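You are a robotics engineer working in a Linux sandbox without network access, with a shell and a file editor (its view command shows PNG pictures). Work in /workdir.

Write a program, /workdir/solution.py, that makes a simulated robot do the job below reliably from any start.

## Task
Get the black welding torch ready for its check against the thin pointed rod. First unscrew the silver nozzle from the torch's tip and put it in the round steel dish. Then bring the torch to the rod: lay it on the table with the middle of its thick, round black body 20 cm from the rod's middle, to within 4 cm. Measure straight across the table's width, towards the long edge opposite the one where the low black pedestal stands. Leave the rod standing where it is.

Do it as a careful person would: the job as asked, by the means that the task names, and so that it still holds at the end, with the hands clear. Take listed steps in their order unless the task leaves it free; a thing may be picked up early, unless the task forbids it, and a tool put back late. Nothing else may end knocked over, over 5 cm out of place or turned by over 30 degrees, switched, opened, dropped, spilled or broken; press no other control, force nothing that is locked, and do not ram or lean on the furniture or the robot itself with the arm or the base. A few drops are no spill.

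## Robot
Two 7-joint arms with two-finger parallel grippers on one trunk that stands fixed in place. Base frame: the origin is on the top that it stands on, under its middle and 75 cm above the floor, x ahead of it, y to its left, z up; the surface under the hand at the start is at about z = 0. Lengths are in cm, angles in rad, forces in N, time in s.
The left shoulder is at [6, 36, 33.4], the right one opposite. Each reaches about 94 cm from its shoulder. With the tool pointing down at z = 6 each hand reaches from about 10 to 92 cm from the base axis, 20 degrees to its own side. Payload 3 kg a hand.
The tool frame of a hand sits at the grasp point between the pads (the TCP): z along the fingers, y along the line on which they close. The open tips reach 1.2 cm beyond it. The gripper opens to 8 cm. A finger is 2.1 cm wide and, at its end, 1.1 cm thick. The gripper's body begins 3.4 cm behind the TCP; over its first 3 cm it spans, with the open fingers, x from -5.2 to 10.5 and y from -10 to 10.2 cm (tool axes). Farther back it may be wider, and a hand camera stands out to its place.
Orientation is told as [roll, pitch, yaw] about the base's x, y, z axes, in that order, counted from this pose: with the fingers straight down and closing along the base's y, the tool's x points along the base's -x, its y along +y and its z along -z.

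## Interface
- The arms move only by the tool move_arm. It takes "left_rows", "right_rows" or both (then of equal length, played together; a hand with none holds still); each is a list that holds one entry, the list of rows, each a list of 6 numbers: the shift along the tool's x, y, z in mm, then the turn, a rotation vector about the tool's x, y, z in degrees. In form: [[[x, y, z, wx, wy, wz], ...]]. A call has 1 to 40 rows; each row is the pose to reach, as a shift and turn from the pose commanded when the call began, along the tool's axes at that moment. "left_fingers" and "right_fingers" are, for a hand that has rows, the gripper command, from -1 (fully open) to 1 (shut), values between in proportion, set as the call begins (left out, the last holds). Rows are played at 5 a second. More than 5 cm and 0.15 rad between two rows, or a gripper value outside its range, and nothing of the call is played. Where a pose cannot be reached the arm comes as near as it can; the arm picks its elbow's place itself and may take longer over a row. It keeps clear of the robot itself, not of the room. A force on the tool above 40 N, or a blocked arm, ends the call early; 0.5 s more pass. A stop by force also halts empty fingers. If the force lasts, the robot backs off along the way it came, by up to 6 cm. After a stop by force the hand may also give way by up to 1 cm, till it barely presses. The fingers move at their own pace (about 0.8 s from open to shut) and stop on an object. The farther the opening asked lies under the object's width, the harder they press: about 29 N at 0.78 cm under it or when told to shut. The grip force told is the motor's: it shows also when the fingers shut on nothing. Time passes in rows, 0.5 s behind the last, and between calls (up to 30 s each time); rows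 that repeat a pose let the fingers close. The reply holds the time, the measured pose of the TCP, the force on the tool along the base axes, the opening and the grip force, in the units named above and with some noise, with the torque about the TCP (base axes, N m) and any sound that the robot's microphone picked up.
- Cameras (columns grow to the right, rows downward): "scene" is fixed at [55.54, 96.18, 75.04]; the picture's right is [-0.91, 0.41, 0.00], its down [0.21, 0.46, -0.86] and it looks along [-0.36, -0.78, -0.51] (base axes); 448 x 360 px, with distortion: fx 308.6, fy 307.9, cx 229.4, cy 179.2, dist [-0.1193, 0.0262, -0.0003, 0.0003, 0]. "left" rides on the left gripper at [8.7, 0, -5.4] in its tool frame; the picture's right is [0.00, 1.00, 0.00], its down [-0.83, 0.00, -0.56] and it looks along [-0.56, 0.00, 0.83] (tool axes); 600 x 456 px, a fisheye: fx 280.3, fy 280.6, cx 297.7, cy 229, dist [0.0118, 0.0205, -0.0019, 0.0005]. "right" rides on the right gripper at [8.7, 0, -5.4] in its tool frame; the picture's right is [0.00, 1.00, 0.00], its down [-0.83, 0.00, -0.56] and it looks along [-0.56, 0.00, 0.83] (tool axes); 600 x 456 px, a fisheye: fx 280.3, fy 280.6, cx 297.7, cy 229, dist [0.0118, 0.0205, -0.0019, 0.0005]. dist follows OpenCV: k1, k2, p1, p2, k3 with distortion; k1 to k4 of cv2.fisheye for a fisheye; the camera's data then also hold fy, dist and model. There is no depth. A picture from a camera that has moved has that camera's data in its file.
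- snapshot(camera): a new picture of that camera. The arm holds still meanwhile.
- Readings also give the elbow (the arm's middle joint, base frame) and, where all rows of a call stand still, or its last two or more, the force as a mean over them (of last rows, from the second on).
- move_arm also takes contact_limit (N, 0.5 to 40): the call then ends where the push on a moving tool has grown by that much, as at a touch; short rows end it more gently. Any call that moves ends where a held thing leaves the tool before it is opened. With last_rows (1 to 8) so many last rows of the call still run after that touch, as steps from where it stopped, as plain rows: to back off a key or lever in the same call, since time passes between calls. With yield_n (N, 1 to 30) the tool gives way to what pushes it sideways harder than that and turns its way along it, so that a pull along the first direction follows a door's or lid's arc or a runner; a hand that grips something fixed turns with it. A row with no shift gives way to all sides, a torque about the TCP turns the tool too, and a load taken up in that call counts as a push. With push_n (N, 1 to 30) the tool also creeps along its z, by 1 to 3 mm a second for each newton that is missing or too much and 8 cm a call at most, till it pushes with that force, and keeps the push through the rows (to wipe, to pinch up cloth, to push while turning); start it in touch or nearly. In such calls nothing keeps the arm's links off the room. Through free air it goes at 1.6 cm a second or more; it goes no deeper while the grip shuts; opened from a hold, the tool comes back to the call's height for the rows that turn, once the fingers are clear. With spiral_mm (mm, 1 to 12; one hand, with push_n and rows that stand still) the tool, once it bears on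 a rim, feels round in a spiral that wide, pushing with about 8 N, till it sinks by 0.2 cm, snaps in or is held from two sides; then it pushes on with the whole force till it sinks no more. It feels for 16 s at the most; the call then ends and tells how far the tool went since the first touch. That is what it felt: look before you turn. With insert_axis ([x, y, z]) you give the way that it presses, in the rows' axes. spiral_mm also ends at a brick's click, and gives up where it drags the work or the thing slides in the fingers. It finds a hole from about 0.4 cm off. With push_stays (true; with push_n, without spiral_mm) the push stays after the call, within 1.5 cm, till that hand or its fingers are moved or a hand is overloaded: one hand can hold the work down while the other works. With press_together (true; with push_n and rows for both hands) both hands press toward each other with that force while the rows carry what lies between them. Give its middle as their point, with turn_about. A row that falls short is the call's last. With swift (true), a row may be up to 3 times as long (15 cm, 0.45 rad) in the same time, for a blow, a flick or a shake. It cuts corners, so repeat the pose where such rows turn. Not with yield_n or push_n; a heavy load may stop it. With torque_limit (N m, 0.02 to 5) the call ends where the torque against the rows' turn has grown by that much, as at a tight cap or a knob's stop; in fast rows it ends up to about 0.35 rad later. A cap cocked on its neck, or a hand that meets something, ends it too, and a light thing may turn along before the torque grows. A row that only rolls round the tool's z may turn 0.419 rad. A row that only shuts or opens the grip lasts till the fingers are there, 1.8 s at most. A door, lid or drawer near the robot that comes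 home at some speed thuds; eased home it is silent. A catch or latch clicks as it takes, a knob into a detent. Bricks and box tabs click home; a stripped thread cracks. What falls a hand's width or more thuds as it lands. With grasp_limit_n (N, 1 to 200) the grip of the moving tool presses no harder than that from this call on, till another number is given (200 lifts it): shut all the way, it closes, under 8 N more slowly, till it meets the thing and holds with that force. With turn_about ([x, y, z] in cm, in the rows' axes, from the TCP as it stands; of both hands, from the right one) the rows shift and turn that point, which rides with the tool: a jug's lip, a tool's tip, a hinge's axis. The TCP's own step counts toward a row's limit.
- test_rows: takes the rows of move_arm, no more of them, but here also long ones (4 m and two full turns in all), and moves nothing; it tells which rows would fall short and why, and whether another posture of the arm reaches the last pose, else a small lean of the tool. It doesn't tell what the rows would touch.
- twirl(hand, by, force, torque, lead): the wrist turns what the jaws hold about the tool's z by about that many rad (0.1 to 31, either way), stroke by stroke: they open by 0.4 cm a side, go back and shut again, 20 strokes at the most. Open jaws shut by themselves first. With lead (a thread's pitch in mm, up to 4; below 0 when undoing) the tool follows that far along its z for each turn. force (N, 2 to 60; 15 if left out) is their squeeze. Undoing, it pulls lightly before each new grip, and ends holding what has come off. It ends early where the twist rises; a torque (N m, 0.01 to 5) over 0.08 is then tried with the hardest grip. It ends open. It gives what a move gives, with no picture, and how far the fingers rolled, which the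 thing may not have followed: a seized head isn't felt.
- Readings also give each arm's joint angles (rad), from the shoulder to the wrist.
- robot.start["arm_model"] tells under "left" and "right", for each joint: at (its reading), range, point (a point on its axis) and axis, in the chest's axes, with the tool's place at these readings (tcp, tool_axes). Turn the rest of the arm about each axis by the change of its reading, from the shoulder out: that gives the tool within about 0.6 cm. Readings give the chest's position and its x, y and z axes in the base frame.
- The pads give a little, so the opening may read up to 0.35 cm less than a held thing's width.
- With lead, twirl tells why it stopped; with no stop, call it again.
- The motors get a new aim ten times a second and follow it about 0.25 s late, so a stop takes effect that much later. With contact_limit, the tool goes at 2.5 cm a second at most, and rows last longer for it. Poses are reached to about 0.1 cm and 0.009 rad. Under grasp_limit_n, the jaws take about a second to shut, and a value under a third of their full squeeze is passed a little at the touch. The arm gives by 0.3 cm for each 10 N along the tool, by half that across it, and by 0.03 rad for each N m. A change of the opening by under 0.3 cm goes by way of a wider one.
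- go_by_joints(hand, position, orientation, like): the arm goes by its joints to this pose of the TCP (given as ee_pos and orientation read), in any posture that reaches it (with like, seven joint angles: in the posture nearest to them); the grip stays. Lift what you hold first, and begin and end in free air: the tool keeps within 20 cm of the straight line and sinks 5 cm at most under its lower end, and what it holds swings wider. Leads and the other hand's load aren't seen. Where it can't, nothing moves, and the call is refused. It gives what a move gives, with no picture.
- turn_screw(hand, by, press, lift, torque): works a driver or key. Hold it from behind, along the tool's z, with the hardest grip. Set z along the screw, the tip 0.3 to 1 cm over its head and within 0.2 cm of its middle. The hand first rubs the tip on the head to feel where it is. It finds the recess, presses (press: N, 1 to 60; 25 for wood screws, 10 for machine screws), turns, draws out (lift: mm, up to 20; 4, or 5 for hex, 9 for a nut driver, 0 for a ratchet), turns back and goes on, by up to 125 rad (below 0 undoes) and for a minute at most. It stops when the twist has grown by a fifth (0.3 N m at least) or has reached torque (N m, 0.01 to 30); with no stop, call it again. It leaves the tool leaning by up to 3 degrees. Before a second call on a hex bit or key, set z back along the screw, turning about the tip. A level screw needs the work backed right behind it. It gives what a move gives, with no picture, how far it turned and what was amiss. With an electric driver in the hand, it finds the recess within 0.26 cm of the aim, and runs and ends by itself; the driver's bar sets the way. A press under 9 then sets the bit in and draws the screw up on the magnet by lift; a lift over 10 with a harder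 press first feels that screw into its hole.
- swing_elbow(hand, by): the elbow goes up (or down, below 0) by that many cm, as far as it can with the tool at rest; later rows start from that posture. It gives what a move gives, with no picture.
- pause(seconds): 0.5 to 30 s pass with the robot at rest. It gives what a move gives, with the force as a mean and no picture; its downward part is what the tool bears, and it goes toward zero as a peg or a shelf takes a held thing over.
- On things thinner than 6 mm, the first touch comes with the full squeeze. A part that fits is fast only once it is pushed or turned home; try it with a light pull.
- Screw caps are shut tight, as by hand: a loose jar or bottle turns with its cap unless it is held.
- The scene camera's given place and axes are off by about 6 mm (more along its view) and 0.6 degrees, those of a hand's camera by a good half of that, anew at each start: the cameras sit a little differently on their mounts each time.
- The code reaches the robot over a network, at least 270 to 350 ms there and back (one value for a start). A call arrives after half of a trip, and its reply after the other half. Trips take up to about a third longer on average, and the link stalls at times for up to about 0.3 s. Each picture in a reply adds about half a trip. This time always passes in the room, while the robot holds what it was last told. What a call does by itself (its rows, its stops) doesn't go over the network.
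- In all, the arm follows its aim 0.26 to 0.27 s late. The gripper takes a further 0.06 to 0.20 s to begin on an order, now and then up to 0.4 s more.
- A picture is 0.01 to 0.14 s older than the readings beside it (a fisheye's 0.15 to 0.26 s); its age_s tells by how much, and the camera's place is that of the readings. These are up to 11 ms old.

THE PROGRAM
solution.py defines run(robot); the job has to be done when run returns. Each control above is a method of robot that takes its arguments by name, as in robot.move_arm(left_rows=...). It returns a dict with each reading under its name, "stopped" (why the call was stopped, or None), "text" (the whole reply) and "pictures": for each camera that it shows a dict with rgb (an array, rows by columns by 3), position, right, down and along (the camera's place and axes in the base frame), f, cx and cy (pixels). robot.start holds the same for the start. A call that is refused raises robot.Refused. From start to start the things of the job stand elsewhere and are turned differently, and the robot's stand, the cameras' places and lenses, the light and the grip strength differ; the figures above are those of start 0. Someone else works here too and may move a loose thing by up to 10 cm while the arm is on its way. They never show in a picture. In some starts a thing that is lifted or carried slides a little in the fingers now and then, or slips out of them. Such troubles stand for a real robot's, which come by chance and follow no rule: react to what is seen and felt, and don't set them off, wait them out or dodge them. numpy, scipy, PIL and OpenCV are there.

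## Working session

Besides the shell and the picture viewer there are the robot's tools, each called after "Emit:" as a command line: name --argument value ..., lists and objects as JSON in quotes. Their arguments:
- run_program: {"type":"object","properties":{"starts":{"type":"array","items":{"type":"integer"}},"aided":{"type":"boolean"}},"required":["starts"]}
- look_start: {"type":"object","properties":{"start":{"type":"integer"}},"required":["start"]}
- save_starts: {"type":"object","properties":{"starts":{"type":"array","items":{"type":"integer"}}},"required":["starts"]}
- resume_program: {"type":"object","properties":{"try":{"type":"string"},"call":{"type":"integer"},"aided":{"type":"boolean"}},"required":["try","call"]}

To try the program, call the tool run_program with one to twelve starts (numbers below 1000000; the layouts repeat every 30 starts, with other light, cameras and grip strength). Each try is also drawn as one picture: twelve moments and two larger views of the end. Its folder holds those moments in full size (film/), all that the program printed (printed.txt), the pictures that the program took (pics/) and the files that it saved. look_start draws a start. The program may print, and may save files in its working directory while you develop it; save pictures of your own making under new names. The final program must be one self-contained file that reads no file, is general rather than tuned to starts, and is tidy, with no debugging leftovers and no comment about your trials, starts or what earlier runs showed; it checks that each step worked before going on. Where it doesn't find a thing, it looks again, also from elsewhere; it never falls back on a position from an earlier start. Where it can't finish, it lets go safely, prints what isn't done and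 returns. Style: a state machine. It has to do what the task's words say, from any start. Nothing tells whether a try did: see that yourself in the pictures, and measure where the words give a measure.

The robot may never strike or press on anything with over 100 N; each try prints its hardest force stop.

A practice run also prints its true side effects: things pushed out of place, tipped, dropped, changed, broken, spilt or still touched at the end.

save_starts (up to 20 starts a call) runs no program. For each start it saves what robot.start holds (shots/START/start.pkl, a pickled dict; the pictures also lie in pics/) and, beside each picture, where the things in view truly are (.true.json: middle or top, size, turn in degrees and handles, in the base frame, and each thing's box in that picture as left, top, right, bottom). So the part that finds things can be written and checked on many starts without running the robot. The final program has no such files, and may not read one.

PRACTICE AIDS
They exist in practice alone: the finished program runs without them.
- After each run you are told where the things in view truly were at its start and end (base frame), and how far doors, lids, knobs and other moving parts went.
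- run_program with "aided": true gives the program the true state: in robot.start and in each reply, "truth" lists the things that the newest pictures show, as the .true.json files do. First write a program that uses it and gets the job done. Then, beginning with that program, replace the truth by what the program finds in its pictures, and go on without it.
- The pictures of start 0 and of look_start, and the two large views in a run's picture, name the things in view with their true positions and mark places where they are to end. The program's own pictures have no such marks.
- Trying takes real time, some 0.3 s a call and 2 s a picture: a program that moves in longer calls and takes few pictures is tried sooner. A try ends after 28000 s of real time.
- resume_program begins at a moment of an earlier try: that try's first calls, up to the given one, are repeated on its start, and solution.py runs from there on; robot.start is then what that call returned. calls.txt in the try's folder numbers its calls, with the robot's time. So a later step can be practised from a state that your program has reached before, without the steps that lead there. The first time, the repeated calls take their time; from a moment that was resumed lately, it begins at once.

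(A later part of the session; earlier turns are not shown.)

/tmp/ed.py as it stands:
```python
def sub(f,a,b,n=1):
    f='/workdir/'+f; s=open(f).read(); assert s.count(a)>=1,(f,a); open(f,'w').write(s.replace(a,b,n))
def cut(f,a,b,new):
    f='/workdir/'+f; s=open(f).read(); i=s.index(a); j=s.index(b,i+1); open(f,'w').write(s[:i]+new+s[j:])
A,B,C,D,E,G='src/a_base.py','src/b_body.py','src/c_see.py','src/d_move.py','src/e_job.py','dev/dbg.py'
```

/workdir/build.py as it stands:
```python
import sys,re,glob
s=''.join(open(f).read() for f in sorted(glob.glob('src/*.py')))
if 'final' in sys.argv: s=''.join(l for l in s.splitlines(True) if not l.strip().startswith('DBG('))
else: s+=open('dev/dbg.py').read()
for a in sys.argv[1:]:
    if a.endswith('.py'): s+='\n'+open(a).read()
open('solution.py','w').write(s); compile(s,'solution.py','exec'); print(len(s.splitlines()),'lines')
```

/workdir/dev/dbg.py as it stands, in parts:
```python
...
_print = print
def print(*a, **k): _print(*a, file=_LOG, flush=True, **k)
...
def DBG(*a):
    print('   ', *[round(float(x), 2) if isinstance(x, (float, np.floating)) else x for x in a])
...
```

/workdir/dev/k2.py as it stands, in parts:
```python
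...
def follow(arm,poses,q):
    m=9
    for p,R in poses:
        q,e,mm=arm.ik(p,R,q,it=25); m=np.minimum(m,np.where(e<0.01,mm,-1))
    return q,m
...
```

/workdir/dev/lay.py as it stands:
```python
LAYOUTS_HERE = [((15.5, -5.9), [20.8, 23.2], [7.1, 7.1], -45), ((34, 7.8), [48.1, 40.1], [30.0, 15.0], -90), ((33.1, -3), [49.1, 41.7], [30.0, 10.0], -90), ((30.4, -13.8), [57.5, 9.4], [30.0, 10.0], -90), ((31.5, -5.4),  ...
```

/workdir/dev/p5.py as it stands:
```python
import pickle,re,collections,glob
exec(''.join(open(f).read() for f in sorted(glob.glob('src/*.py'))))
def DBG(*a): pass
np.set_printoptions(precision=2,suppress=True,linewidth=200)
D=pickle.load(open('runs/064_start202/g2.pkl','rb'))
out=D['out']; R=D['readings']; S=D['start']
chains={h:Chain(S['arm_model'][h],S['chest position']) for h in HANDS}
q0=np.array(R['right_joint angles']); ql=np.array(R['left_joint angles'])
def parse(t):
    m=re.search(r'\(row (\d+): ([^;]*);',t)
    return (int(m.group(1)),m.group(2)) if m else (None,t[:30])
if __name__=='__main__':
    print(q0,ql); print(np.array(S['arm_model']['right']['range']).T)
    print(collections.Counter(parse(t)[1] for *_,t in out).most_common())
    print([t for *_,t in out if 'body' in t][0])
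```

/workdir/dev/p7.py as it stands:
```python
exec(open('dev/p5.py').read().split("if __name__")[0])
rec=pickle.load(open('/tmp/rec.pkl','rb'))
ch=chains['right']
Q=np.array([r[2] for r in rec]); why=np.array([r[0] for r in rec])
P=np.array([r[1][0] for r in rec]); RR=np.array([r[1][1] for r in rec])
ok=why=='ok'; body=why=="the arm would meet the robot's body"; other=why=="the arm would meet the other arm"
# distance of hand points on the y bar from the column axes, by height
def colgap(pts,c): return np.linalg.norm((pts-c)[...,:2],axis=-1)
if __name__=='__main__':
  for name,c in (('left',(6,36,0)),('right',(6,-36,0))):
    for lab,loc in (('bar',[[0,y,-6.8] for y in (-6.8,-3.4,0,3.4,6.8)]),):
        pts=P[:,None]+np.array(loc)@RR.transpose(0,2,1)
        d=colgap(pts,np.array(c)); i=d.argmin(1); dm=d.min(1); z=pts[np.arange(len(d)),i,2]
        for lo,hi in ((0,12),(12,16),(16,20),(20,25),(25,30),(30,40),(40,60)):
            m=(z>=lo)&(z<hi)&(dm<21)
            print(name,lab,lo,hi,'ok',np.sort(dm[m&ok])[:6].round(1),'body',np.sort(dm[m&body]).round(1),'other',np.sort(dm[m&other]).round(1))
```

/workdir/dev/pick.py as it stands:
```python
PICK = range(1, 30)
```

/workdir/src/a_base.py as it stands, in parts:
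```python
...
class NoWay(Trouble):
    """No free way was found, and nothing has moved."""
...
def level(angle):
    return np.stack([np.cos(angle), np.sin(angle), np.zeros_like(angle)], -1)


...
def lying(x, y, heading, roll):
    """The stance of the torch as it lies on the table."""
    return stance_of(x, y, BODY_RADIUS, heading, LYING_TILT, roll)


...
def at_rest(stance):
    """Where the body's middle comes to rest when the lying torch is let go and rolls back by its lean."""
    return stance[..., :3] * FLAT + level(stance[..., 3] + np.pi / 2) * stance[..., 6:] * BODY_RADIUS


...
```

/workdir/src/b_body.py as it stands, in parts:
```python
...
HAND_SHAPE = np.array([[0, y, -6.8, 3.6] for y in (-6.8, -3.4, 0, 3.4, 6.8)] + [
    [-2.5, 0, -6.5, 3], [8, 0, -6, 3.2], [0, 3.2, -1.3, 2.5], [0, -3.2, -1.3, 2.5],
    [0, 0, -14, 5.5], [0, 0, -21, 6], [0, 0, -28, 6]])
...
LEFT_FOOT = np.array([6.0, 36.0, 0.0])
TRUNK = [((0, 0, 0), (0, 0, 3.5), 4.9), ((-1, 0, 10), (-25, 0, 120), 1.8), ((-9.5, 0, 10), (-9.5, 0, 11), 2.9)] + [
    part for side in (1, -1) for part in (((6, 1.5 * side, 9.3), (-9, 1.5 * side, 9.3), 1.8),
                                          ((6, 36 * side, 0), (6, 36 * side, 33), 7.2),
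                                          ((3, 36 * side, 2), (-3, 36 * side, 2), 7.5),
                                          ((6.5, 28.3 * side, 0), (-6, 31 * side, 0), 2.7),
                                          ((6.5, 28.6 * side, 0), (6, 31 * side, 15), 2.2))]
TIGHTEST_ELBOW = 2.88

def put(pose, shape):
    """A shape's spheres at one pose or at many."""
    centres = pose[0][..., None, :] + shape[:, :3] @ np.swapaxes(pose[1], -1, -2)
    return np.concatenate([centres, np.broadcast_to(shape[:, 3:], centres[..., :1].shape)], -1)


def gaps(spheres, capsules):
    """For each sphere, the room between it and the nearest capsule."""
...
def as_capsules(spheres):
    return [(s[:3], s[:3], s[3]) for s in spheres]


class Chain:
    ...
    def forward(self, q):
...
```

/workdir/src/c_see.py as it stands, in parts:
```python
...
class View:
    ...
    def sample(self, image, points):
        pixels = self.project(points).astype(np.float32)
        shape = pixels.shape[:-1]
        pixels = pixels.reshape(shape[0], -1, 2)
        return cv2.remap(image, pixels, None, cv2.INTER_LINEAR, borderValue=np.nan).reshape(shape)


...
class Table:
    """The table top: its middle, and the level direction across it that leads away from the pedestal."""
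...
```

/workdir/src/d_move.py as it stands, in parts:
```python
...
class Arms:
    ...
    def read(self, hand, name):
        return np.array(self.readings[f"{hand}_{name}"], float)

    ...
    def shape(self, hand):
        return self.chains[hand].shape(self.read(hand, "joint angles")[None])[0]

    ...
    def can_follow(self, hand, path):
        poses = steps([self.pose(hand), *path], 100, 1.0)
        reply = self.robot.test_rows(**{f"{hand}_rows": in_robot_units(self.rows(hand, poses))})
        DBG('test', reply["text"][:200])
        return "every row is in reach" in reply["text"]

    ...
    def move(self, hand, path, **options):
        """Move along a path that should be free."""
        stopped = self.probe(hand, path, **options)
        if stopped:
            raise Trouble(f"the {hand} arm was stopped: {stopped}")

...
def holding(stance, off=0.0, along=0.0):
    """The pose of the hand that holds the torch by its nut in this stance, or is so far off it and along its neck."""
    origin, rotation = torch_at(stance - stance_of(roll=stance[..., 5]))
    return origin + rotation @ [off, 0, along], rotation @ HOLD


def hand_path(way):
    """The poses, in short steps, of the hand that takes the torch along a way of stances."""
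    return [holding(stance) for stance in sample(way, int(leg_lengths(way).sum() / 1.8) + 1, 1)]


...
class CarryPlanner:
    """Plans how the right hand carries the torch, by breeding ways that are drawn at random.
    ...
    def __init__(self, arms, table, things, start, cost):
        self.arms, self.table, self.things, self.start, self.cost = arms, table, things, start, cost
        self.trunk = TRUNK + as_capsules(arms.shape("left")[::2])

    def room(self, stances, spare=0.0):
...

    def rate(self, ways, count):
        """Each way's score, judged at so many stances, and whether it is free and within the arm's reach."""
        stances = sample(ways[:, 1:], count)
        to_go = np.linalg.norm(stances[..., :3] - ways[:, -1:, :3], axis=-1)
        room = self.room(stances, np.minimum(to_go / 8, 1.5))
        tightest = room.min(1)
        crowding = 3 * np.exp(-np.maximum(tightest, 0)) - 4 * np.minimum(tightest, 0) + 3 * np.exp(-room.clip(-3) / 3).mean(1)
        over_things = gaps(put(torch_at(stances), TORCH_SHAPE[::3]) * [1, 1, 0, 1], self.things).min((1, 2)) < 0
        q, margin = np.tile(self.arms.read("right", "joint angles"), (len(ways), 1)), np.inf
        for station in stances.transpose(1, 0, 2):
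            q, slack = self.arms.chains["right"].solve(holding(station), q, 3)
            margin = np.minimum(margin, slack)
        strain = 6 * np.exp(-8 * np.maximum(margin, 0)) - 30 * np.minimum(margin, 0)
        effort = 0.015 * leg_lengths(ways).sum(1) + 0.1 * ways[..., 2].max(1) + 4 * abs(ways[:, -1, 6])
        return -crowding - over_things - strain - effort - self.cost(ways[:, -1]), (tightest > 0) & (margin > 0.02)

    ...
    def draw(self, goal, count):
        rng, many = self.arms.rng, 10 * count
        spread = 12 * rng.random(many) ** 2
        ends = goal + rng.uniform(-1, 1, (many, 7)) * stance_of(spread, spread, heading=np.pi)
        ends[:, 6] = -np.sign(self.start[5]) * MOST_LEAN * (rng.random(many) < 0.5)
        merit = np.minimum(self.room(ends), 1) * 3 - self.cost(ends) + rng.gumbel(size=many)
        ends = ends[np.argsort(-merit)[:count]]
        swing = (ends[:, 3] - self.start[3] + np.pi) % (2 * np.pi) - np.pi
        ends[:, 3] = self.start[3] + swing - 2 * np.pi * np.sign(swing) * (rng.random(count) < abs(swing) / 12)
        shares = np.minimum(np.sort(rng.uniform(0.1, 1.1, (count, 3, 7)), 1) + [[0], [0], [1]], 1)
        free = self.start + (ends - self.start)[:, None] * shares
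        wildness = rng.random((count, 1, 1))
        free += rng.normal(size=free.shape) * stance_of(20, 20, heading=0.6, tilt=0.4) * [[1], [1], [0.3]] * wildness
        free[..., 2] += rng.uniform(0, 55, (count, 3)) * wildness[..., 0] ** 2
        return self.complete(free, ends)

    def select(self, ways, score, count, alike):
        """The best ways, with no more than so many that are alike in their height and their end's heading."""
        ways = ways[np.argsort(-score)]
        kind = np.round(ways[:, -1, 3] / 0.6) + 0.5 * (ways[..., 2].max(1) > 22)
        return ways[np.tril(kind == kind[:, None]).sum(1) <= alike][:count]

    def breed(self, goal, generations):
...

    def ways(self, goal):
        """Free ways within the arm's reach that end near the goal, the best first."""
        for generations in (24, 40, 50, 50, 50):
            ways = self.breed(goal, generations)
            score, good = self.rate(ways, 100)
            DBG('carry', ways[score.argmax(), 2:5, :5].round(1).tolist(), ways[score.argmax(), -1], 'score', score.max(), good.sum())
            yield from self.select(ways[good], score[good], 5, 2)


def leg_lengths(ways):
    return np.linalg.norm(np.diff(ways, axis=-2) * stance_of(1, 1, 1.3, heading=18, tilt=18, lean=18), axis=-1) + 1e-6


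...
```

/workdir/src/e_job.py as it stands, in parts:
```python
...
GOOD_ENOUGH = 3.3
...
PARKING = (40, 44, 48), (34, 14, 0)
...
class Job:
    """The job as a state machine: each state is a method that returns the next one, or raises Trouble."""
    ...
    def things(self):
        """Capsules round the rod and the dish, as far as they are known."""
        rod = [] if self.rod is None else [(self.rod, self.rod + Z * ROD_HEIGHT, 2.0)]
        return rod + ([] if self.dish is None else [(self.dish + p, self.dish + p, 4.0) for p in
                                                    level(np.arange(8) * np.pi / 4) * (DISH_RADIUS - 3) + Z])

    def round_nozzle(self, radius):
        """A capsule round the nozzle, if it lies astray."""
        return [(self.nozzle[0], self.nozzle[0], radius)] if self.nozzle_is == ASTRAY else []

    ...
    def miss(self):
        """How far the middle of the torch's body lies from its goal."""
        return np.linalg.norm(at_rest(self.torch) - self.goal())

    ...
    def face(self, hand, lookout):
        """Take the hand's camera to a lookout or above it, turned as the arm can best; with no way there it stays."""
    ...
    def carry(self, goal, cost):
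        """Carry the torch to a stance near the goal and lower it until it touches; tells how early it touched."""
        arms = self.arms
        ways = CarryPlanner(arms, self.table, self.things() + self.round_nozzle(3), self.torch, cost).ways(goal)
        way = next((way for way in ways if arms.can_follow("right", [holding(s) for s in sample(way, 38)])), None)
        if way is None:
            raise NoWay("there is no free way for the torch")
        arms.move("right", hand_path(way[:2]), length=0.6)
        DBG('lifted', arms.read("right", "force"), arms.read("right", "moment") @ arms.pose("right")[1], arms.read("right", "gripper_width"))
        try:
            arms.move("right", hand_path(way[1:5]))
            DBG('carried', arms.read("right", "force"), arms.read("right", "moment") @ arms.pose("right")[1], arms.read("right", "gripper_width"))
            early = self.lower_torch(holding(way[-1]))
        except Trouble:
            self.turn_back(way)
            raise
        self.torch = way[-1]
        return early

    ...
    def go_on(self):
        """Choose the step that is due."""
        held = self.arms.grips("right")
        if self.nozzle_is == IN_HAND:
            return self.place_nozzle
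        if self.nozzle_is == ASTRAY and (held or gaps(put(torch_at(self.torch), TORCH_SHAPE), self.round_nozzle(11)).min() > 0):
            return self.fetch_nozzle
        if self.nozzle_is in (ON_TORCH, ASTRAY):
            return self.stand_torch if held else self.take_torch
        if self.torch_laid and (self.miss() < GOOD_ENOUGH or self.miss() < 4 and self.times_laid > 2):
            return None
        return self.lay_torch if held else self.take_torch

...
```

```bash
cd /workdir && cat > dev/p8.py <<'EOF'
exec(open('dev/p7.py').read().split("if __name__=='__main__':\n  for")[0])
caps=TRUNK+as_capsules(chains['left'].shape(ql[None])[0])
sh=ch.shape(Q); sh[:,12:]=put((P,RR),HAND_SHAPE); sh=sh[:,6:]
G=np.stack([gaps(sh,[c]) for c in caps],-1)
cg=np.array([0,1,2]+[3,4,5,6,7]*2+[8]*(len(caps)-13))
sg=np.array([0]*6+[1,2,2,2,1,3,4,5,5,6,7,8])
bad=body|other; use=(ok|bad)&(G.min((1,2))<14)
GG=np.stack([np.stack([G[use][:,sg==i][:,:,cg==j].min((1,2)) for j in range(9)],-1) for i in range(9)],1); y=bad[use]
print(use.sum(),y.sum(),bad.sum())
def room(p): return (GG-p[:9,None]-p[9:]).min((1,2))
def loss(p):
    r=room(p); return (3*np.tanh(np.logaddexp(0,2*r[y])/4)).sum()+1.0*np.tanh(np.logaddexp(0,-2*r[~y])/4).sum()+0.1*(p**2).sum()
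from scipy.optimize import minimize
for fix in (True,False):
    m=np.r_[np.zeros(9) if fix else np.ones(9),np.ones(9)]
    best=min((minimize(lambda p:loss(p*m),np.r_[np.zeros(9),np.ones(9)*k],method='Powell') for k in (1,2.5)),key=lambda r:r.fun); p=best.x*m
    r=room(p); print(best.fun,'spheres',p[:9],'caps',p[9:]); print(' missed',(r[y]>0).sum(),'>1:',(r[y]>1).sum(),'false',(r[~y]<0).sum(),'<-1',(r[~y]<-1).sum())
idx=np.where(use)[0][y][r[y]>1.5]
for i in idx[:25]: print(why[i][-9:],P[i],RR[i][:,2],Q[i],rec[i][4])
EOF
python3 dev/p8.py
```

```text
9110 173 175
348.49902330630124 spheres [0. 0. 0. 0. 0. 0. 0. 0. 0.] caps [ 1.6  -0.37  0.   -1.72  3.78  5.05  0.    0.    1.91]
 missed 116 >1: 88 false 149 <-1 62
277.367690461939 spheres [-2.73  2.39  0.   -0.    0.13  0.    0.    0.43 -1.75] caps [-0.72  0.01 -0.41 -5.02  1.76  3.21 -0.   -0.   -0.34]
 missed 92 >1: 69 false 99 <-1 23
other arm [14.75 13.05 16.58] [-0.25 -0.31 -0.92] [-0.87 -0.51  2.14  2.08  0.59  1.27  0.67] 22
other arm [15.76  9.67 19.32] [-0.36 -0.5  -0.79] [-0.98 -0.54  2.16  1.97  0.53  1.6   0.46] 22
other arm [13.39 12.2  25.63] [-0.48 -0.39 -0.79] [-0.91 -0.46  2.06  1.92  0.63  1.69  0.23] 22
other arm [11.07 11.14 15.49] [-0.63 -0.27 -0.73] [-0.9  -0.64  2.07  2.07  0.97  1.6   0.25] 22
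other arm [15.13  6.67 17.78] [ 0.5  -0.39 -0.77] [ 0.35  0.51  1.28  2.27 -0.93  1.49 -0.3 ] 22
ot's body [ 9.38 10.06 29.93] [ 0.21 -0.23 -0.95] [-0.5   0.17  2.11  2.22 -0.35  1.28 -0.52] 22
other arm [17.01 17.1  31.  ] [-0.03 -0.1  -0.99] [-0.58 -0.19  1.89  2.02  0.19  1.18 -0.11] 22
ot's body [13.31  9.43 23.31] [ 0.5  -0.45 -0.74] [-0.49 -0.34  2.05  2.15 -0.26  1.33 -0.77] 22
other arm [14.   12.79 29.25] [-0.49 -0.39 -0.78] [-0.95 -0.41  2.08  1.85  0.59  1.76  0.75] 22
other arm [11.53  9.73 16.35] [-0.14 -0.46 -0.88] [-0.7  -0.54  2.06  2.12  0.49  1.35  0.22] 22
other arm [13.34 10.18 47.12] [-0.22 -0.53 -0.82] [-1.01 -0.18  2.28  1.52  0.2   2.11  0.1 ] 22
ot's body [12.68  8.16 33.66] [ 0.47 -0.38 -0.8 ] [-0.53  0.08  2.18  2.11 -0.51  1.58 -0.66] 6
ot's body [17.34  2.84 20.11] [ 0.36 -0.5  -0.79] [-0.65 -0.13  2.11  2.35 -0.35  1.25 -0.56] 6
ot's body [15.84 -0.45 16.85] [ 0.42 -0.41 -0.81] [-0.42  0.01  1.92  2.54 -0.53  1.11 -0.5 ] 6
ot's body [14.42  7.02 32.87] [ 0.47 -0.35 -0.81] [-0.55  0.17  2.18  2.19 -0.59  1.54 -0.66] 6
ot's body [18.7  -5.92 13.38] [-0.01  0.29 -0.96] [-0.98  1.22  1.53  2.88 -1.68  0.95 -2.7 ] 6
ot's body [ 29.07 -10.53  14.1 ] [-0.2  -0.08 -0.98] [ 0.65 -0.13  0.16  2.77  0.17  0.71  2.08] 6
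ot's body [15.26 -3.78  9.78] [-0.29  0.38 -0.88] [-0.79  1.18  1.23  2.87 -1.66  0.62 -2.86] 6
other arm [13.61  6.77 19.42] [-0.25 -0.64 -0.73] [-0.85 -0.55  2.11  2.    0.42  1.66 -0.21] 6
ot's body [ 29.45 -10.42  14.31] [ 0.01 -0.15 -0.99] [-0.91  1.18  1.66  2.7  -1.3   1.4  -3.01] 6
ot's body [14.08  3.22 27.65] [-0.05  0.37 -0.93] [-0.62  1.35  1.94  2.75 -1.32  1.16 -2.65] 6
other arm [14.3   6.1   9.24] [ 0.32 -0.45 -0.83] [ 0.54  0.6   0.98  2.25 -0.86  1.29  0.5 ] 6
other arm [11.88  7.49 19.71] [-0.16 -0.66 -0.74] [ 0.41  0.63  1.12  1.99 -0.34  1.64  0.44] 6
ot's body [ 33.48 -13.67  11.07] [ 0.    0.32 -0.95] [-1.31  1.19  1.39  2.82 -1.58  0.82 -3.24] 6
ot's body [ 5.38  7.07 23.42] [-0.07 -0.07 -0.99] [ 0.24 -0.61  1.29  2.48  0.75  1.09  1.25] 6
```

```bash
cd /workdir && cat > dev/p9.py <<'EOF'
exec(open('dev/p5.py').read().split("if __name__")[0]); exec(open('dev/lay.py').read())
class FA:
    chains=chains; rng=np.random.default_rng(0)
    def read(s,h,n): return np.array(R[h+'_'+n])
    def shape(s,h): return chains[h].shape(s.read(h,'joint angles')[None])[0]
def planner(s,start):
    job=Job.__new__(Job); rod,dish,top,yaw=LAYOUTS_HERE[s]
    job.rod,job.dish=np.array([*rod,0.]),np.array([*dish,0.]); job.table=Table(np.array([*top,0.]),-level(np.radians(yaw+90)))
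    goal=job.goal()
    return CarryPlanner(FA(),job.table,job.things(),start,lambda ends: np.polyval([0.03,0.3,0],((at_rest(ends)-goal)**2).sum(1))),goal
if __name__=='__main__':
  for s in (22,6,29):
    P,goal=planner(s,out[0][1][0]); print('layout',s,goal)
    W=np.array([o[1] for o in out if o[0]==s]); T=[parse(o[3]) for o in out if o[0]==s]
    sc,good=P.rate(W,60)
    for w,t,c,g in list(zip(W,T,sc,good))[:30]:
        print(' %5.1f %d'%(c,g),(at_rest(w[-1])-goal)[:2].round(1),'h %.1f lean %.1f z %d'%(w[-1,3],w[-1,6],w[:,2].max()),'endroom %.1f'%P.room(w[-1:])[0],t[0],t[1][-16:])
EOF
python3 dev/p9.py
```

```text
layout 22 [ 2.6 10.4  0. ]
 -14.2 1 [-0.4  2.3] h 0.2 lean -0.3 z 25 endroom 1.1 28 et the other arm
 -15.3 0 [0.1 0.8] h 0.5 lean -0.0 z 19 endroom -0.6 30 the robot's body
 -15.7 0 [ 0.8 -0.9] h 0.4 lean -0.3 z 25 endroom -0.4 27 et the other arm
 -16.4 0 [ 0.2 -0. ] h -0.4 lean -0.0 z 28 endroom -1.1 None  row is in reach
 -16.1 0 [-0.2  0.5] h 0.6 lean -0.0 z 23 endroom -1.3 33 the robot's body
 -16.8 0 [ 0.8 -0.4] h 0.6 lean -0.3 z 30 endroom -0.8 33 the robot's body
 -17.7 0 [-0. -0.] h -0.4 lean -0.0 z 26 endroom -0.9 None  row is in reach
 -18.5 0 [-0.  0.] h 0.6 lean -0.0 z 24 endroom -1.6 23 et the other arm
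 -18.9 0 [0.2 0.9] h 2.4 lean -0.0 z 10 endroom -0.2 26 the robot's body
 -19.4 0 [-0.1  0.1] h 0.7 lean -0.0 z 26 endroom -1.8 23 et the other arm
 -19.4 0 [1.6 0.3] h 0.4 lean -0.0 z 46 endroom -1.4 32 et the other arm
 -19.9 0 [-0.4  0.3] h -0.5 lean -0.0 z 22 endroom -2.2 None  row is in reach
 -20.5 0 [0.5 0.1] h 2.4 lean -0.0 z 51 endroom -0.4 22 et the other arm
 -19.9 0 [-0.  0.] h -0.5 lean -0.0 z 36 endroom -1.8 None  row is in reach
 -22.7 0 [1.  1.1] h 2.4 lean -0.3 z 10 endroom -0.9 25 the robot's body
 -20.1 0 [-0. -0.] h -0.4 lean -0.0 z 17 endroom -1.4 None  row is in reach
 -24.8 0 [0. 0.] h 2.5 lean -0.0 z 22 endroom -2.3 22 et the other arm
 -21.1 0 [0.5 0.1] h -0.5 lean -0.0 z 23 endroom -2.2 None  row is in reach
 -20.7 0 [-0.8 -0.5] h 2.3 lean -0.0 z 34 endroom -1.8 22 the robot's body
 -20.8 0 [-0.3  1.6] h 0.5 lean -0.3 z 20 endroom -1.7 29 the robot's body
 -20.7 0 [1.6 2.1] h 2.4 lean -0.3 z 10 endroom -0.7 25 the robot's body
 -21.4 0 [0.9 1.1] h 2.5 lean -0.3 z 10 endroom -2.1 25 the robot's body
 -22.1 0 [ 1.1 -0.2] h -0.3 lean -0.0 z 16 endroom -1.7 None  row is in reach
 -22.8 0 [1.2 0.5] h 2.5 lean -0.0 z 10 endroom -0.2 25 the robot's body
 -23.2 0 [ 1.  -0.4] h 0.6 lean -0.0 z 18 endroom -2.1 28 the robot's body
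 -21.7 0 [0.6 1. ] h -0.4 lean -0.0 z 32 endroom -1.0 None  row is in reach
 -22.1 0 [0.4 1.5] h 2.4 lean -0.0 z 10 endroom -0.6 24 the robot's body
 -25.9 0 [ 1.5 -1.3] h -0.3 lean -0.0 z 30 endroom -2.1 16 et the other arm
 -22.9 0 [ 2.1 -1.5] h 2.5 lean -0.0 z 37 endroom -0.7 26 the robot's body
 -24.6 0 [-0.1  0.1] h 0.8 lean -0.0 z 15 endroom -2.3 28 the robot's body
layout 6 [11.  4.  0.]
 -13.1 0 [0.9 1. ] h 2.4 lean -0.0 z 37 endroom -0.3 23 the robot's body
 -13.5 0 [-0. -0.] h 2.4 lean -0.0 z 36 endroom -0.0 31 the robot's body
 -14.0 0 [-0.4 -0.1] h 2.3 lean -0.0 z 32 endroom -0.3 27 the robot's body
 -13.8 0 [-0. -0.] h -1.1 lean -0.0 z 10 endroom 0.4 None  row is in reach
 -16.1 0 [ 1.5 -0.2] h 5.4 lean -0.0 z 10 endroom 0.7 19 the robot's body
 -15.8 0 [0.3 0.2] h 2.5 lean -0.0 z 10 endroom -1.3 28 the robot's body
 -15.9 0 [ 1.4 -1.3] h -0.9 lean -0.0 z 22 endroom -0.3 None  row is in reach
 -15.2 0 [0.8 0.4] h -1.0 lean -0.0 z 14 endroom 1.0 None  row is in reach
 -16.7 0 [ 0.3 -0.4] h 2.4 lean -0.0 z 11 endroom -0.6 28 the robot's body
 -17.2 0 [-0.4  0.8] h 2.4 lean -0.0 z 21 endroom -0.4 26 the robot's body
 -17.1 0 [ 0.  -0.1] h 2.3 lean -0.0 z 28 endroom -0.3 27 the robot's body
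 -17.5 0 [ 0. -0.] h 2.4 lean -0.0 z 10 endroom -0.3 28 the robot's body
 -18.0 0 [ 0.3 -0.9] h 2.3 lean -0.0 z 10 endroom -0.3 29 the robot's body
 -17.2 0 [0.8 1. ] h 2.4 lean -0.0 z 10 endroom -0.0 28 the robot's body
 -17.7 0 [-0.6  0.9] h -1.3 lean -0.0 z 12 endroom 0.4 None  row is in reach
 -17.8 0 [-0.2 -0.5] h 2.4 lean -0.0 z 33 endroom -0.9 22 the robot's body
 -15.7 0 [0.9 1.6] h -0.9 lean -0.0 z 43 endroom 0.7 None  row is in reach
 -19.1 0 [-1.  -0.8] h -0.8 lean -0.3 z 31 endroom 0.1 None  row is in reach
 -19.1 0 [-0. -0.] h -1.5 lean -0.0 z 10 endroom 0.4 None  row is in reach
 -19.0 0 [ 0.4 -0. ] h 5.0 lean -0.0 z 11 endroom 0.7 27 the robot's body
 -21.1 0 [-1.4 -0.6] h -1.1 lean -0.3 z 10 endroom 0.4 None  row is in reach
 -20.4 0 [ 2.6 -2. ] h 1.5 lean -0.0 z 10 endroom 0.5 None  row is in reach
 -21.1 0 [0.  0.8] h -1.5 lean -0.3 z 10 endroom 0.7 23 the robot's body
 -21.7 0 [-0.2 -0.1] h 4.9 lean -0.0 z 16 endroom 0.2 23 et the other arm
 -20.3 0 [-0.1  0.9] h -0.4 lean -0.0 z 30 endroom -1.1 None  row is in reach
 -20.9 0 [-0.3 -0.1] h -1.3 lean -0.3 z 25 endroom 1.3 33 at the shoulder)
 -17.2 0 [1. 1.] h -0.9 lean -0.0 z 43 endroom 0.7 None  row is in reach
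 -22.1 0 [-0.6  0. ] h 5.2 lean -0.3 z 10 endroom 1.2 30 the robot's body
 -20.6 0 [0.9 0.4] h -0.6 lean -0.0 z 10 endroom -0.3 None  row is in reach
 -20.7 0 [-0.  0.] h -1.1 lean -0.0 z 22 endroom 0.4 None  row is in reach
layout 29 [ 4.9 12.1  0. ]
  -9.7 1 [ 0. -0.] h -0.4 lean -0.0 z 20 endroom 0.1 None  row is in reach
 -12.5 1 [ 0.7 -1.3] h 0.5 lean -0.3 z 24 endroom 0.2 30 the robot's body
 -12.7 1 [ 0.5 -1.4] h 0.3 lean -0.3 z 31 endroom 0.3 28 et the other arm
 -13.1 0 [ 0.2 -0.2] h 0.4 lean -0.0 z 35 endroom -0.4 24 et the other arm
 -13.4 0 [-0.5 -0.1] h -0.5 lean -0.0 z 26 endroom -0.4 None  row is in reach
 -14.2 0 [ 0. -0.] h 0.4 lean -0.0 z 39 endroom 0.3 20 et the other arm
 -15.7 0 [ 1.2 -0.1] h -0.5 lean -0.0 z 22 endroom -0.7 None  row is in reach
 -15.6 0 [ 0.2 -0.1] h 2.6 lean -0.0 z 12 endroom -1.8 27 the robot's body
 -16.5 0 [ 0.2 -0.2] h 0.4 lean -0.0 z 41 endroom -0.2 23 et the other arm
 -10.4 1 [-1.3  1.4] h 0.4 lean -0.0 z 21 endroom 1.3 32 the robot's body
 -16.6 0 [-0.2  0.4] h -0.4 lean -0.0 z 20 endroom -0.7 None  row is in reach
 -17.5 0 [ 0.7 -0.7] h 0.7 lean -0.0 z 35 endroom -0.9 32 the robot's body
 -16.6 0 [2.6 0.6] h 2.5 lean -0.3 z 10 endroom -0.0 26 the robot's body
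 -15.4 0 [0.3 0.4] h -0.8 lean -0.3 z 16 endroom -1.1 None  row is in reach
 -16.8 0 [0.1 0.2] h 0.6 lean -0.0 z 34 endroom 0.2 22 et the other arm
 -16.9 0 [-0.3  0.3] h 2.5 lean -0.0 z 23 endroom -1.1 27 the robot's body
 -18.0 0 [ 0.1 -0.2] h 2.5 lean -0.0 z 10 endroom -0.4 26 the robot's body
 -18.0 0 [0.2 0. ] h 2.5 lean -0.0 z 10 endroom -0.1 25 et the other arm
 -19.1 0 [-0.4 -1.4] h -0.7 lean -0.3 z 10 endroom -0.5 None  row is in reach
 -19.4 0 [ 0.6 -0.9] h 2.4 lean -0.3 z 33 endroom -0.3 20 the robot's body
 -18.2 0 [ 0. -0.] h 2.5 lean -0.0 z 10 endroom -1.0 24 the robot's body
 -18.6 0 [-1.3  2. ] h 2.3 lean -0.3 z 14 endroom -0.4 20 the robot's body
 -13.2 0 [-0.   0.2] h -0.5 lean -0.0 z 31 endroom -0.1 None  row is in reach
 -19.3 0 [-0.2 -0.1] h -0.5 lean -0.0 z 14 endroom -0.1 None  row is in reach
 -19.5 0 [ 2.  -1.1] h 0.8 lean -0.0 z 19 endroom -0.8 32 the robot's body
 -19.3 0 [-0. -0.] h 2.5 lean -0.0 z 41 endroom 0.1 19 the robot's body
 -13.9 0 [0.1 0.7] h -0.4 lean -0.0 z 34 endroom -0.8 None  row is in reach
 -19.7 0 [ 2.  -0.3] h -0.7 lean -0.0 z 10 endroom -1.1 None  row is in reach
 -19.8 0 [-1.3 -0.3] h -0.2 lean -0.0 z 20 endroom -1.7 None  row is in reach
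 -20.0 0 [-2.   1.3] h 0.3 lean -0.0 z 30 endroom -0.3 23 et the other arm
```

```bash
cd /workdir && cat > dev/p10.py <<'EOF'
exec(open('dev/p7.py').read().split("if __name__=='__main__':\n  for")[0])
pl=chains['left'].forward(ql[None]); print('left points',pl[2][0].round(0).tolist(),pl[0])
lp=pl[2][0]
left=[((6,36,0),(6,36,33),0),(lp[1],lp[2],0),(lp[3],lp[4],0),(lp[4],pl[0][0],0)]
pts=ch.forward(Q)[2]
def d(p,c): return gaps(np.c_[p,np.zeros(len(p))],c)
F={'tcp':P,'h-7':P-7*RR[:,:,2],'h-14':P-14*RR[:,:,2],'h-21':P-21*RR[:,:,2],'wrist':pts[:,4],'elbow':pts[:,3],'fore':(pts[:,3]+pts[:,4])/2}
for n,p in F.items():
    x=d(p,left); print(n,'ok',np.sort(x[ok])[[0,3,10,30,100]].round(1),'other',np.quantile(x[other],[0,.25,.5,.75,1]).round(1))
for i in np.where(other)[0]: print(P[i].round(0),pts[i,4].round(0),[round(d(p[i:i+1],left)[0]) for p in F.values()],[round(d(F['wrist'][i:i+1],[c])[0]) for c in left])
EOF
python3 dev/p10.py
```

```text
left points [[6.0, 36.0, 33.0], [6.0, 36.0, 33.0], [5.0, 36.0, 65.0], [13.0, 38.0, 65.0], [51.0, 47.0, 59.0], [51.0, 47.0, 59.0], [50.0, 43.0, 46.0]] [[43.2  38.97 39.78]]
tcp ok [12.6 15.2 18.4 19.5 21.5] other [13.5 21.6 24.7 27.9 34.9]
h-7 ok [16.5 18.4 19.5 20.6 22.2] other [15.8 20.6 23.6 25.6 31.4]
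h-14 ok [15.9 17.6 18.6 19.6 21.4] other [13.7 21.  22.4 23.9 28.2]
h-21 ok [14.  14.6 16.  17.  19.3] other [12.6 18.7 20.8 23.5 26.4]
wrist ok [19.5 20.1 20.7 21.6 23.7] other [19.9 24.3 25.  27.2 31.3]
elbow ok [40.7 41.5 42.1 42.8 45. ] other [43.5 52.9 55.1 59.6 66.8]
fore ok [28.2 28.4 29.7 30.6 33.1] other [28.7 37.1 38.9 43.  48.2]
[15. 13. 17.] [15. 13. 39.] [25, 23, 22, 22, 25, 53, 38] [26, 25, 36, 38]
[16. 10. 19.] [19. 15. 41.] [28, 26, 24, 24, 25, 52, 37] [26, 25, 34, 34]
[12. 13. 21.] [19. 12. 43.] [24, 23, 22, 21, 28, 60, 44] [29, 28, 35, 37]
[13. 12. 26.] [19. 14. 47.] [25, 24, 23, 24, 26, 54, 38] [29, 26, 30, 35]
[11. 11. 15.] [19. 12. 36.] [25, 25, 25, 26, 27, 51, 37] [27, 27, 39, 36]
[ 3. 18. 43.] [ 1. 12. 64.] [18, 18, 17, 16, 25, 63, 44] [40, 25, 29, 56]
[15.  7. 18.] [ 8.  9. 39.] [31, 27, 24, 21, 27, 60, 44] [28, 27, 40, 46]
[17. 17. 31.] [15. 11. 53.] [22, 21, 21, 21, 27, 61, 43] [33, 27, 30, 42]
[ 5. 12. 19.] [17. 14. 39.] [24, 21, 18, 17, 24, 58, 41] [25, 24, 36, 36]
[10. 19. 16.] [21. 17. 35.] [18, 17, 18, 20, 24, 53, 38] [24, 24, 36, 31]
[10. 12. 19.] [16. 14. 40.] [24, 23, 22, 22, 25, 53, 38] [26, 25, 35, 38]
[14. 13. 29.] [20. 15. 51.] [25, 23, 23, 24, 26, 55, 38] [31, 26, 28, 35]
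[12. 10. 16.] [10. 13. 39.] [27, 24, 21, 19, 24, 55, 39] [24, 24, 37, 42]
[14. 14.  8.] [20. 19. 29.] [23, 20, 18, 16, 23, 54, 38] [23, 23, 41, 32]
[13. 10. 47.] [16. 14. 69.] [27, 24, 22, 17, 24, 59, 41] [43, 25, 24, 46]
[ 8. 16. 17.] [21. 23. 34.] [21, 17, 14, 13, 20, 56, 37] [20, 20, 35, 28]
[14.  7. 19.] [15. 15. 40.] [30, 26, 23, 20, 23, 53, 37] [24, 23, 34, 37]
[14.  6.  9.] [11.  9. 31.] [31, 27, 24, 20, 27, 57, 42] [27, 27, 45, 44]
[12.  7. 20.] [17. 15. 40.] [29, 25, 21, 17, 24, 59, 42] [25, 24, 34, 36]
[13. 16. 19.] [22. 19. 39.] [21, 21, 22, 24, 23, 47, 32] [24, 23, 32, 29]
[13. 15. 34.] [22. 13. 55.] [23, 23, 24, 25, 28, 56, 40] [36, 29, 28, 36]
[ 9.  9. 35.] [14. 13. 56.] [27, 24, 21, 20, 24, 59, 41] [34, 24, 26, 42]
[ 9. 11. 34.] [16. 10. 55.] [25, 24, 23, 22, 28, 63, 45] [35, 28, 30, 42]
[11. 16. 33.] [11.  7. 54.] [21, 21, 21, 21, 30, 67, 48] [36, 30, 33, 48]
[13. 11. 11.] [12.  8. 33.] [26, 24, 22, 21, 28, 59, 44] [28, 28, 44, 45]
[14. 12. 28.] [17.  7. 50.] [25, 25, 25, 26, 31, 64, 47] [35, 31, 35, 42]
[18. 11. 14.] [19. 13. 36.] [27, 26, 26, 25, 27, 51, 37] [27, 27, 39, 36]
[13. 17. 17.] [23. 21. 37.] [20, 18, 17, 18, 23, 54, 37] [23, 23, 33, 27]
[16. 18. 15.] [23. 19. 36.] [21, 19, 19, 19, 24, 56, 39] [24, 24, 35, 29]
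[17. 15. 35.] [17.  8. 56.] [24, 24, 24, 24, 30, 66, 47] [38, 30, 31, 44]
[13. 17. 11.] [18. 14. 33.] [21, 19, 18, 17, 25, 57, 41] [25, 25, 40, 36]
[19. 17. 27.] [19. 10. 48.] [23, 22, 22, 22, 30, 63, 46] [33, 30, 34, 39]
[17. 20. 27.] [25. 22. 48.] [20, 21, 23, 18, 24, 46, 31] [28, 24, 25, 26]
[14. 25. 18.] [24. 24. 38.] [14, 16, 19, 19, 21, 44, 29] [22, 21, 30, 25]
[24.  6. 22.] [21. 15. 42.] [35, 31, 28, 25, 26, 51, 36] [27, 26, 33, 33]
[20.  8. 21.] [22. 16. 42.] [31, 28, 26, 25, 25, 50, 35] [27, 25, 32, 31]
[17.  6. 19.] [20. 14. 40.] [32, 28, 24, 20, 27, 60, 43] [27, 27, 35, 35]
[23. 14. 25.] [22. 22. 46.] [28, 25, 24, 20, 22, 46, 31] [25, 22, 25, 27]
[18.  5. 19.] [14. 13. 39.] [34, 29, 25, 21, 24, 53, 38] [25, 24, 36, 39]
[22.  9. 18.] [12. 11. 38.] [31, 27, 23, 19, 25, 55, 39] [26, 25, 38, 42]
```

```bash
cd /workdir && cat > /tmp/e2.py <<'EOF'
exec(open('/tmp/ed.py').read())
sub(B,'''TIGHTEST_ELBOW''','''# The robot keeps its hand and wrist about this far from the axes of the other arm.
SHY_SHAPE = np.array([[0, -6.8, -6.8, 15], [0, 6.8, -6.8, 15], [0, 0, -21, 23]])
TIGHTEST_ELBOW''')
sub(D,'''        self.trunk = TRUNK + as_capsules(arms.shape("left")[::2])
''','''        self.trunk, self.refused = TRUNK + as_capsules(arms.shape("left")[::2]), []
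        shoulder, elbow = arms.shape("left")[[0, 5], :3]
        self.left_arm = [(LEFT_FOOT, shoulder, 0), (shoulder, elbow, 0)]
''')
sub(D,'''    def rate(self, ways, count):''','''    def doubt(self, stances):
        """How likely the robot is to refuse ways through these stances: near the left arm, or ending as refused ones did."""
        nearness = -gaps(put(holding(stances), SHY_SHAPE), self.left_arm).min((-1, -2))
        return 0.8 * np.maximum(nearness, 0) + np.exp(-((stances[:, -1:, 3] - self.refused) / 0.5) ** 2).sum(1)

    def rate(self, ways, count):''')
sub(D,'''        return -crowding - over_things - strain - effort - self.cost(ways[:, -1]), (tightest''','''        cost = crowding + over_things + strain + effort + self.doubt(stances) + self.cost(ways[:, -1])
        return -cost, (tightest''')
sub(D,'''        merit = np.minimum(self.room(ends), 1) * 3 - self.cost(ends) + rng.gumbel(size=many)''','''        merit = np.minimum(self.room(ends), 1) * 3 - self.doubt(ends[:, None]) - self.cost(ends) + rng.gumbel(size=many)''')
cut(D,'    def ways(self, goal):','def leg_lengths','''    def plan(self, goal):
        """A free way that ends near the goal and that the robot says it can follow."""
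        for generations in (24, 40, 40, 50, 50, 50, 50):
            ways = self.breed(goal, generations)
            score, good = self.rate(ways, 100)
            DBG('carry', ways[score.argmax(), 2:5, :5].round(1).tolist(), ways[score.argmax(), -1], 'score', score.max(), good.sum())
            for way in self.select(ways[good], score[good], 4, 2):
                if self.arms.can_follow("right", [holding(stance) for stance in sample(way, 38)]):
                    return way
                self.refused.append(way[-1, 3])
        raise NoWay("there is no free way for the torch")


''')
cut(E,'        ways = CarryPlanner(','        arms.move("right", hand_path(way[:2])','''        way = CarryPlanner(arms, self.table, self.things() + self.round_nozzle(3), self.torch, cost).plan(goal)
''')
sub(E,'(self.miss() < GOOD_ENOUGH or self.miss() < 4 and self.times_laid > 2)','(self.miss() < GOOD_ENOUGH or self.miss() < 4 and self.times_laid > 1 or self.times_laid > 3)')
EOF
python3 /tmp/e2.py
cat > dev/g1.py <<'EOF'
LAY = LAYOUTS_HERE
def stand_end(self):
    a = self.arms; self.face("left", PARKING); DBG('q', a.read("right", "joint angles"), a.read("left", "joint angles"))
    for s in PICK:
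        rod, dish, top, yaw = LAY[s]
        self.rod, self.dish = np.array([*rod, 0.]), np.array([*dish, 0.]); self.table = Table(np.array([*top, 0.]), -level(np.radians(yaw + 90)))
        goal = self.goal(); DBG('LAYOUT', s); t0 = _time.process_time()
        P = CarryPlanner(a, self.table, self.things(), self.torch, lambda ends: np.polyval([0.03, 0.3, 0], ((at_rest(ends) - goal) ** 2).sum(1)))
        try: way = P.plan(lying(*goal[:2], 0, self.torch[5]))
        except NoWay: _print(s, 'NONE', np.round(P.refused, 1)); continue
        st = sample(way[1:], 100)
        _print(s, np.round(P.refused, 1), goal[:2], (at_rest(way[-1]) - goal)[:2].round(1), way[-1][[3, 6]].round(1), int(way[:, 2].max()), 'room %.1f %.1f' % (P.room(st).min(), P.room(way[-1:])[0]), int(_time.process_time() - t0))
Job.meet_nozzle = stand_end
EOF
echo "PICK = [22,6,29,13,7,0,9,4,12,17,18,26,28,5,3,8,22,6,29,13,0]" > dev/pick.py
python3 build.py dev/lay.py dev/pick.py dev/g1.py && cat > /tmp/o.py <<'EOF'
exec(open('dev/p9.py').read().split("if __name__=='__main__':\n  for")[0])
FA.can_follow=lambda s,h,p:True
import time
for s in (22,6):
    t=time.time(); P,goal=planner(s,out[0][1][0]); w=P.plan(lying(*goal[:2],0,1.42)); print(s,w[-1],at_rest(w[-1])-goal,P.room(w[-1:]),time.time()-t)
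EOF
python3 /tmp/o.py
```

```text
1379 lines
22 [ 1.94 11.52  4.9   0.33  1.76  1.42 -0.05] [-0.58  0.89  0.  ] [0.5] 13.968366384506226
6 [12.67  4.37  4.9  -1.29  1.76  1.42 -0.13] [1.05 0.19 0.  ] [1.79] 14.208411693572998
```

Emit:
run_program --starts '[202]' --aided true

```text
start 202: the program ran to its end; ended at 430 s after 63 calls; force stops 0; side effects: torch is still touched; picture: runs/065_start202/film.png
truly, at the start (base frame, cm): welding torch middle [46.9, -21.4, 3.9], turned -19.0 degrees; gas nozzle middle [42.4, -5.9, 1.1], turned -19.0 degrees; steel parts dish middle [43.8, 23.9, 2.1], turned 155.0 degrees; contact tip middle [42.7, 21.5, 1.7], turned -100.0 degrees; contact tip middle [43.4, 23.1, 1.7], turned -105.0 degrees; contact tip middle [44.1, 24.6, 1.7], turned -110.0 degrees; contact tip middle [44.9, 26.2, 1.7], turned -115.0 degrees
truly, at the end (base frame, cm): welding torch middle [51.5, -19.3, 14.8], turned -6.0 degrees; gas nozzle middle [53.2, -19.5, 31.1], turned -6.0 degrees; steel parts dish middle [43.8, 23.9, 2.1], turned 155.0 degrees; welding table top top [25.0, 15.0, 0.0], turned -90.0 degrees; contact tip middle [44.9, 26.2, 1.7], turned -115.0 degrees; thin pointed rod middle [22.6, 10.4, 6.9], turned -78.0 degrees; contact tip middle [44.1, 24.6, 1.7], turned -110.0 degrees; contact tip middle [43.4, 23.1, 1.7], turned -105.0 degrees; contact tip middle [42.7, 21.5, 1.7], turned -100.0 degrees
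22 [] [ 2.6 10.4] [-0.5  0.7] [ 0.3 -0.1] 20 room 0.6 0.6 11
6 [-1.2 -1.2  5.1  5.2  5.4  5.4  5.   5. ] [11.  4.] [-0.2  1.5] [-0.7 -0. ] 17 room 0.5 0.5 45
29 [] [ 4.9 12.1] [ 0.1 -0.3] [-0.4  0. ] 18 room 0.5 0.6 11
13 [] [12.4 22. ] [ 0.9 -0.9] [ 4.6 -0.2] 10 room 1.4 1.4 12
7 [5.1 5.1 5.1 5.1] [18.  3.] [0.2 0.1] [1.2 0. ] 17 room 4.1 4.4 33
0 [] [  1.36 -20.04] [-0.4  0.8] [2.7 0. ] 34 room 1.1 1.1 11
9 [] [ 8.8 14.4] [-1.  -0.2] [-0.6  0. ] 15 room -2.5 1.6 13
4 [] [11.5 -5.4] [ 0.7 -0.6] [1.1 0. ] 19 room -0.9 1.8 12
12 [] [  5.8 -13.5] [-0.1  0.2] [ 0.3 -0.3] 16 room -8.8 1.5 12
17 [] [12. -5.] [ 0.8 -0.4] [1. 0.] 19 room 1.6 2.3 11
18 [] [10. -3.] [ 1.8 -0.6] [1.3 0. ] 10 room 0.5 0.9 11
26 [] [9. 6.] [1.  0.3] [-1.1 -0.1] 10 room 0.8 0.8 12
28 [] [ 9.8 11.4] [ 0.2 -0.4] [-0.8 -0. ] 10 room 0.3 1.3 13
5 [5.1 5.  5.1] [10.  2.] [0.7 0.7] [ 5.  -0.3] 12 room 0.4 1.0 11
3 [] [ 10.4 -13.8] [-0.   0.5] [ 0.7 -0.1] 10 room 2.0 2.0 12
8 [] [ 11. -12.] [0.1 0.2] [0.8 0. ] 10 room 1.9 1.9 13
22 [] [ 2.6 10.4] [-0.8  1. ] [ 0.3 -0. ] 19 room 0.5 0.6 14
6 [ 5.1  5.   5.  -1.4] [11.  4.] [0.8 0.9] [-0.9 -0. ] 15 room -1.1 1.3 38
29 [] [ 4.9 12.1] [ 0.1 -0.5] [-0.4  0. ] 17 room 0.6 0.6 19
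13 [] [12.4 22. ] [ 0.8 -1. ] [ 4.7 -0.2] 10 room 1.2 1.2 15
0 [] [  1.36 -20.04] [-0.6  0.4] [2.7 0. ] 35 room 0.8 0.8 14
Not done: the nozzle is not seen in the dish.
Not done: the torch does not lie at its place by the rod.
```

```bash
cd /workdir && python3 build.py && cp -r src /tmp/src_bak3
```

```text
1361 lines
```

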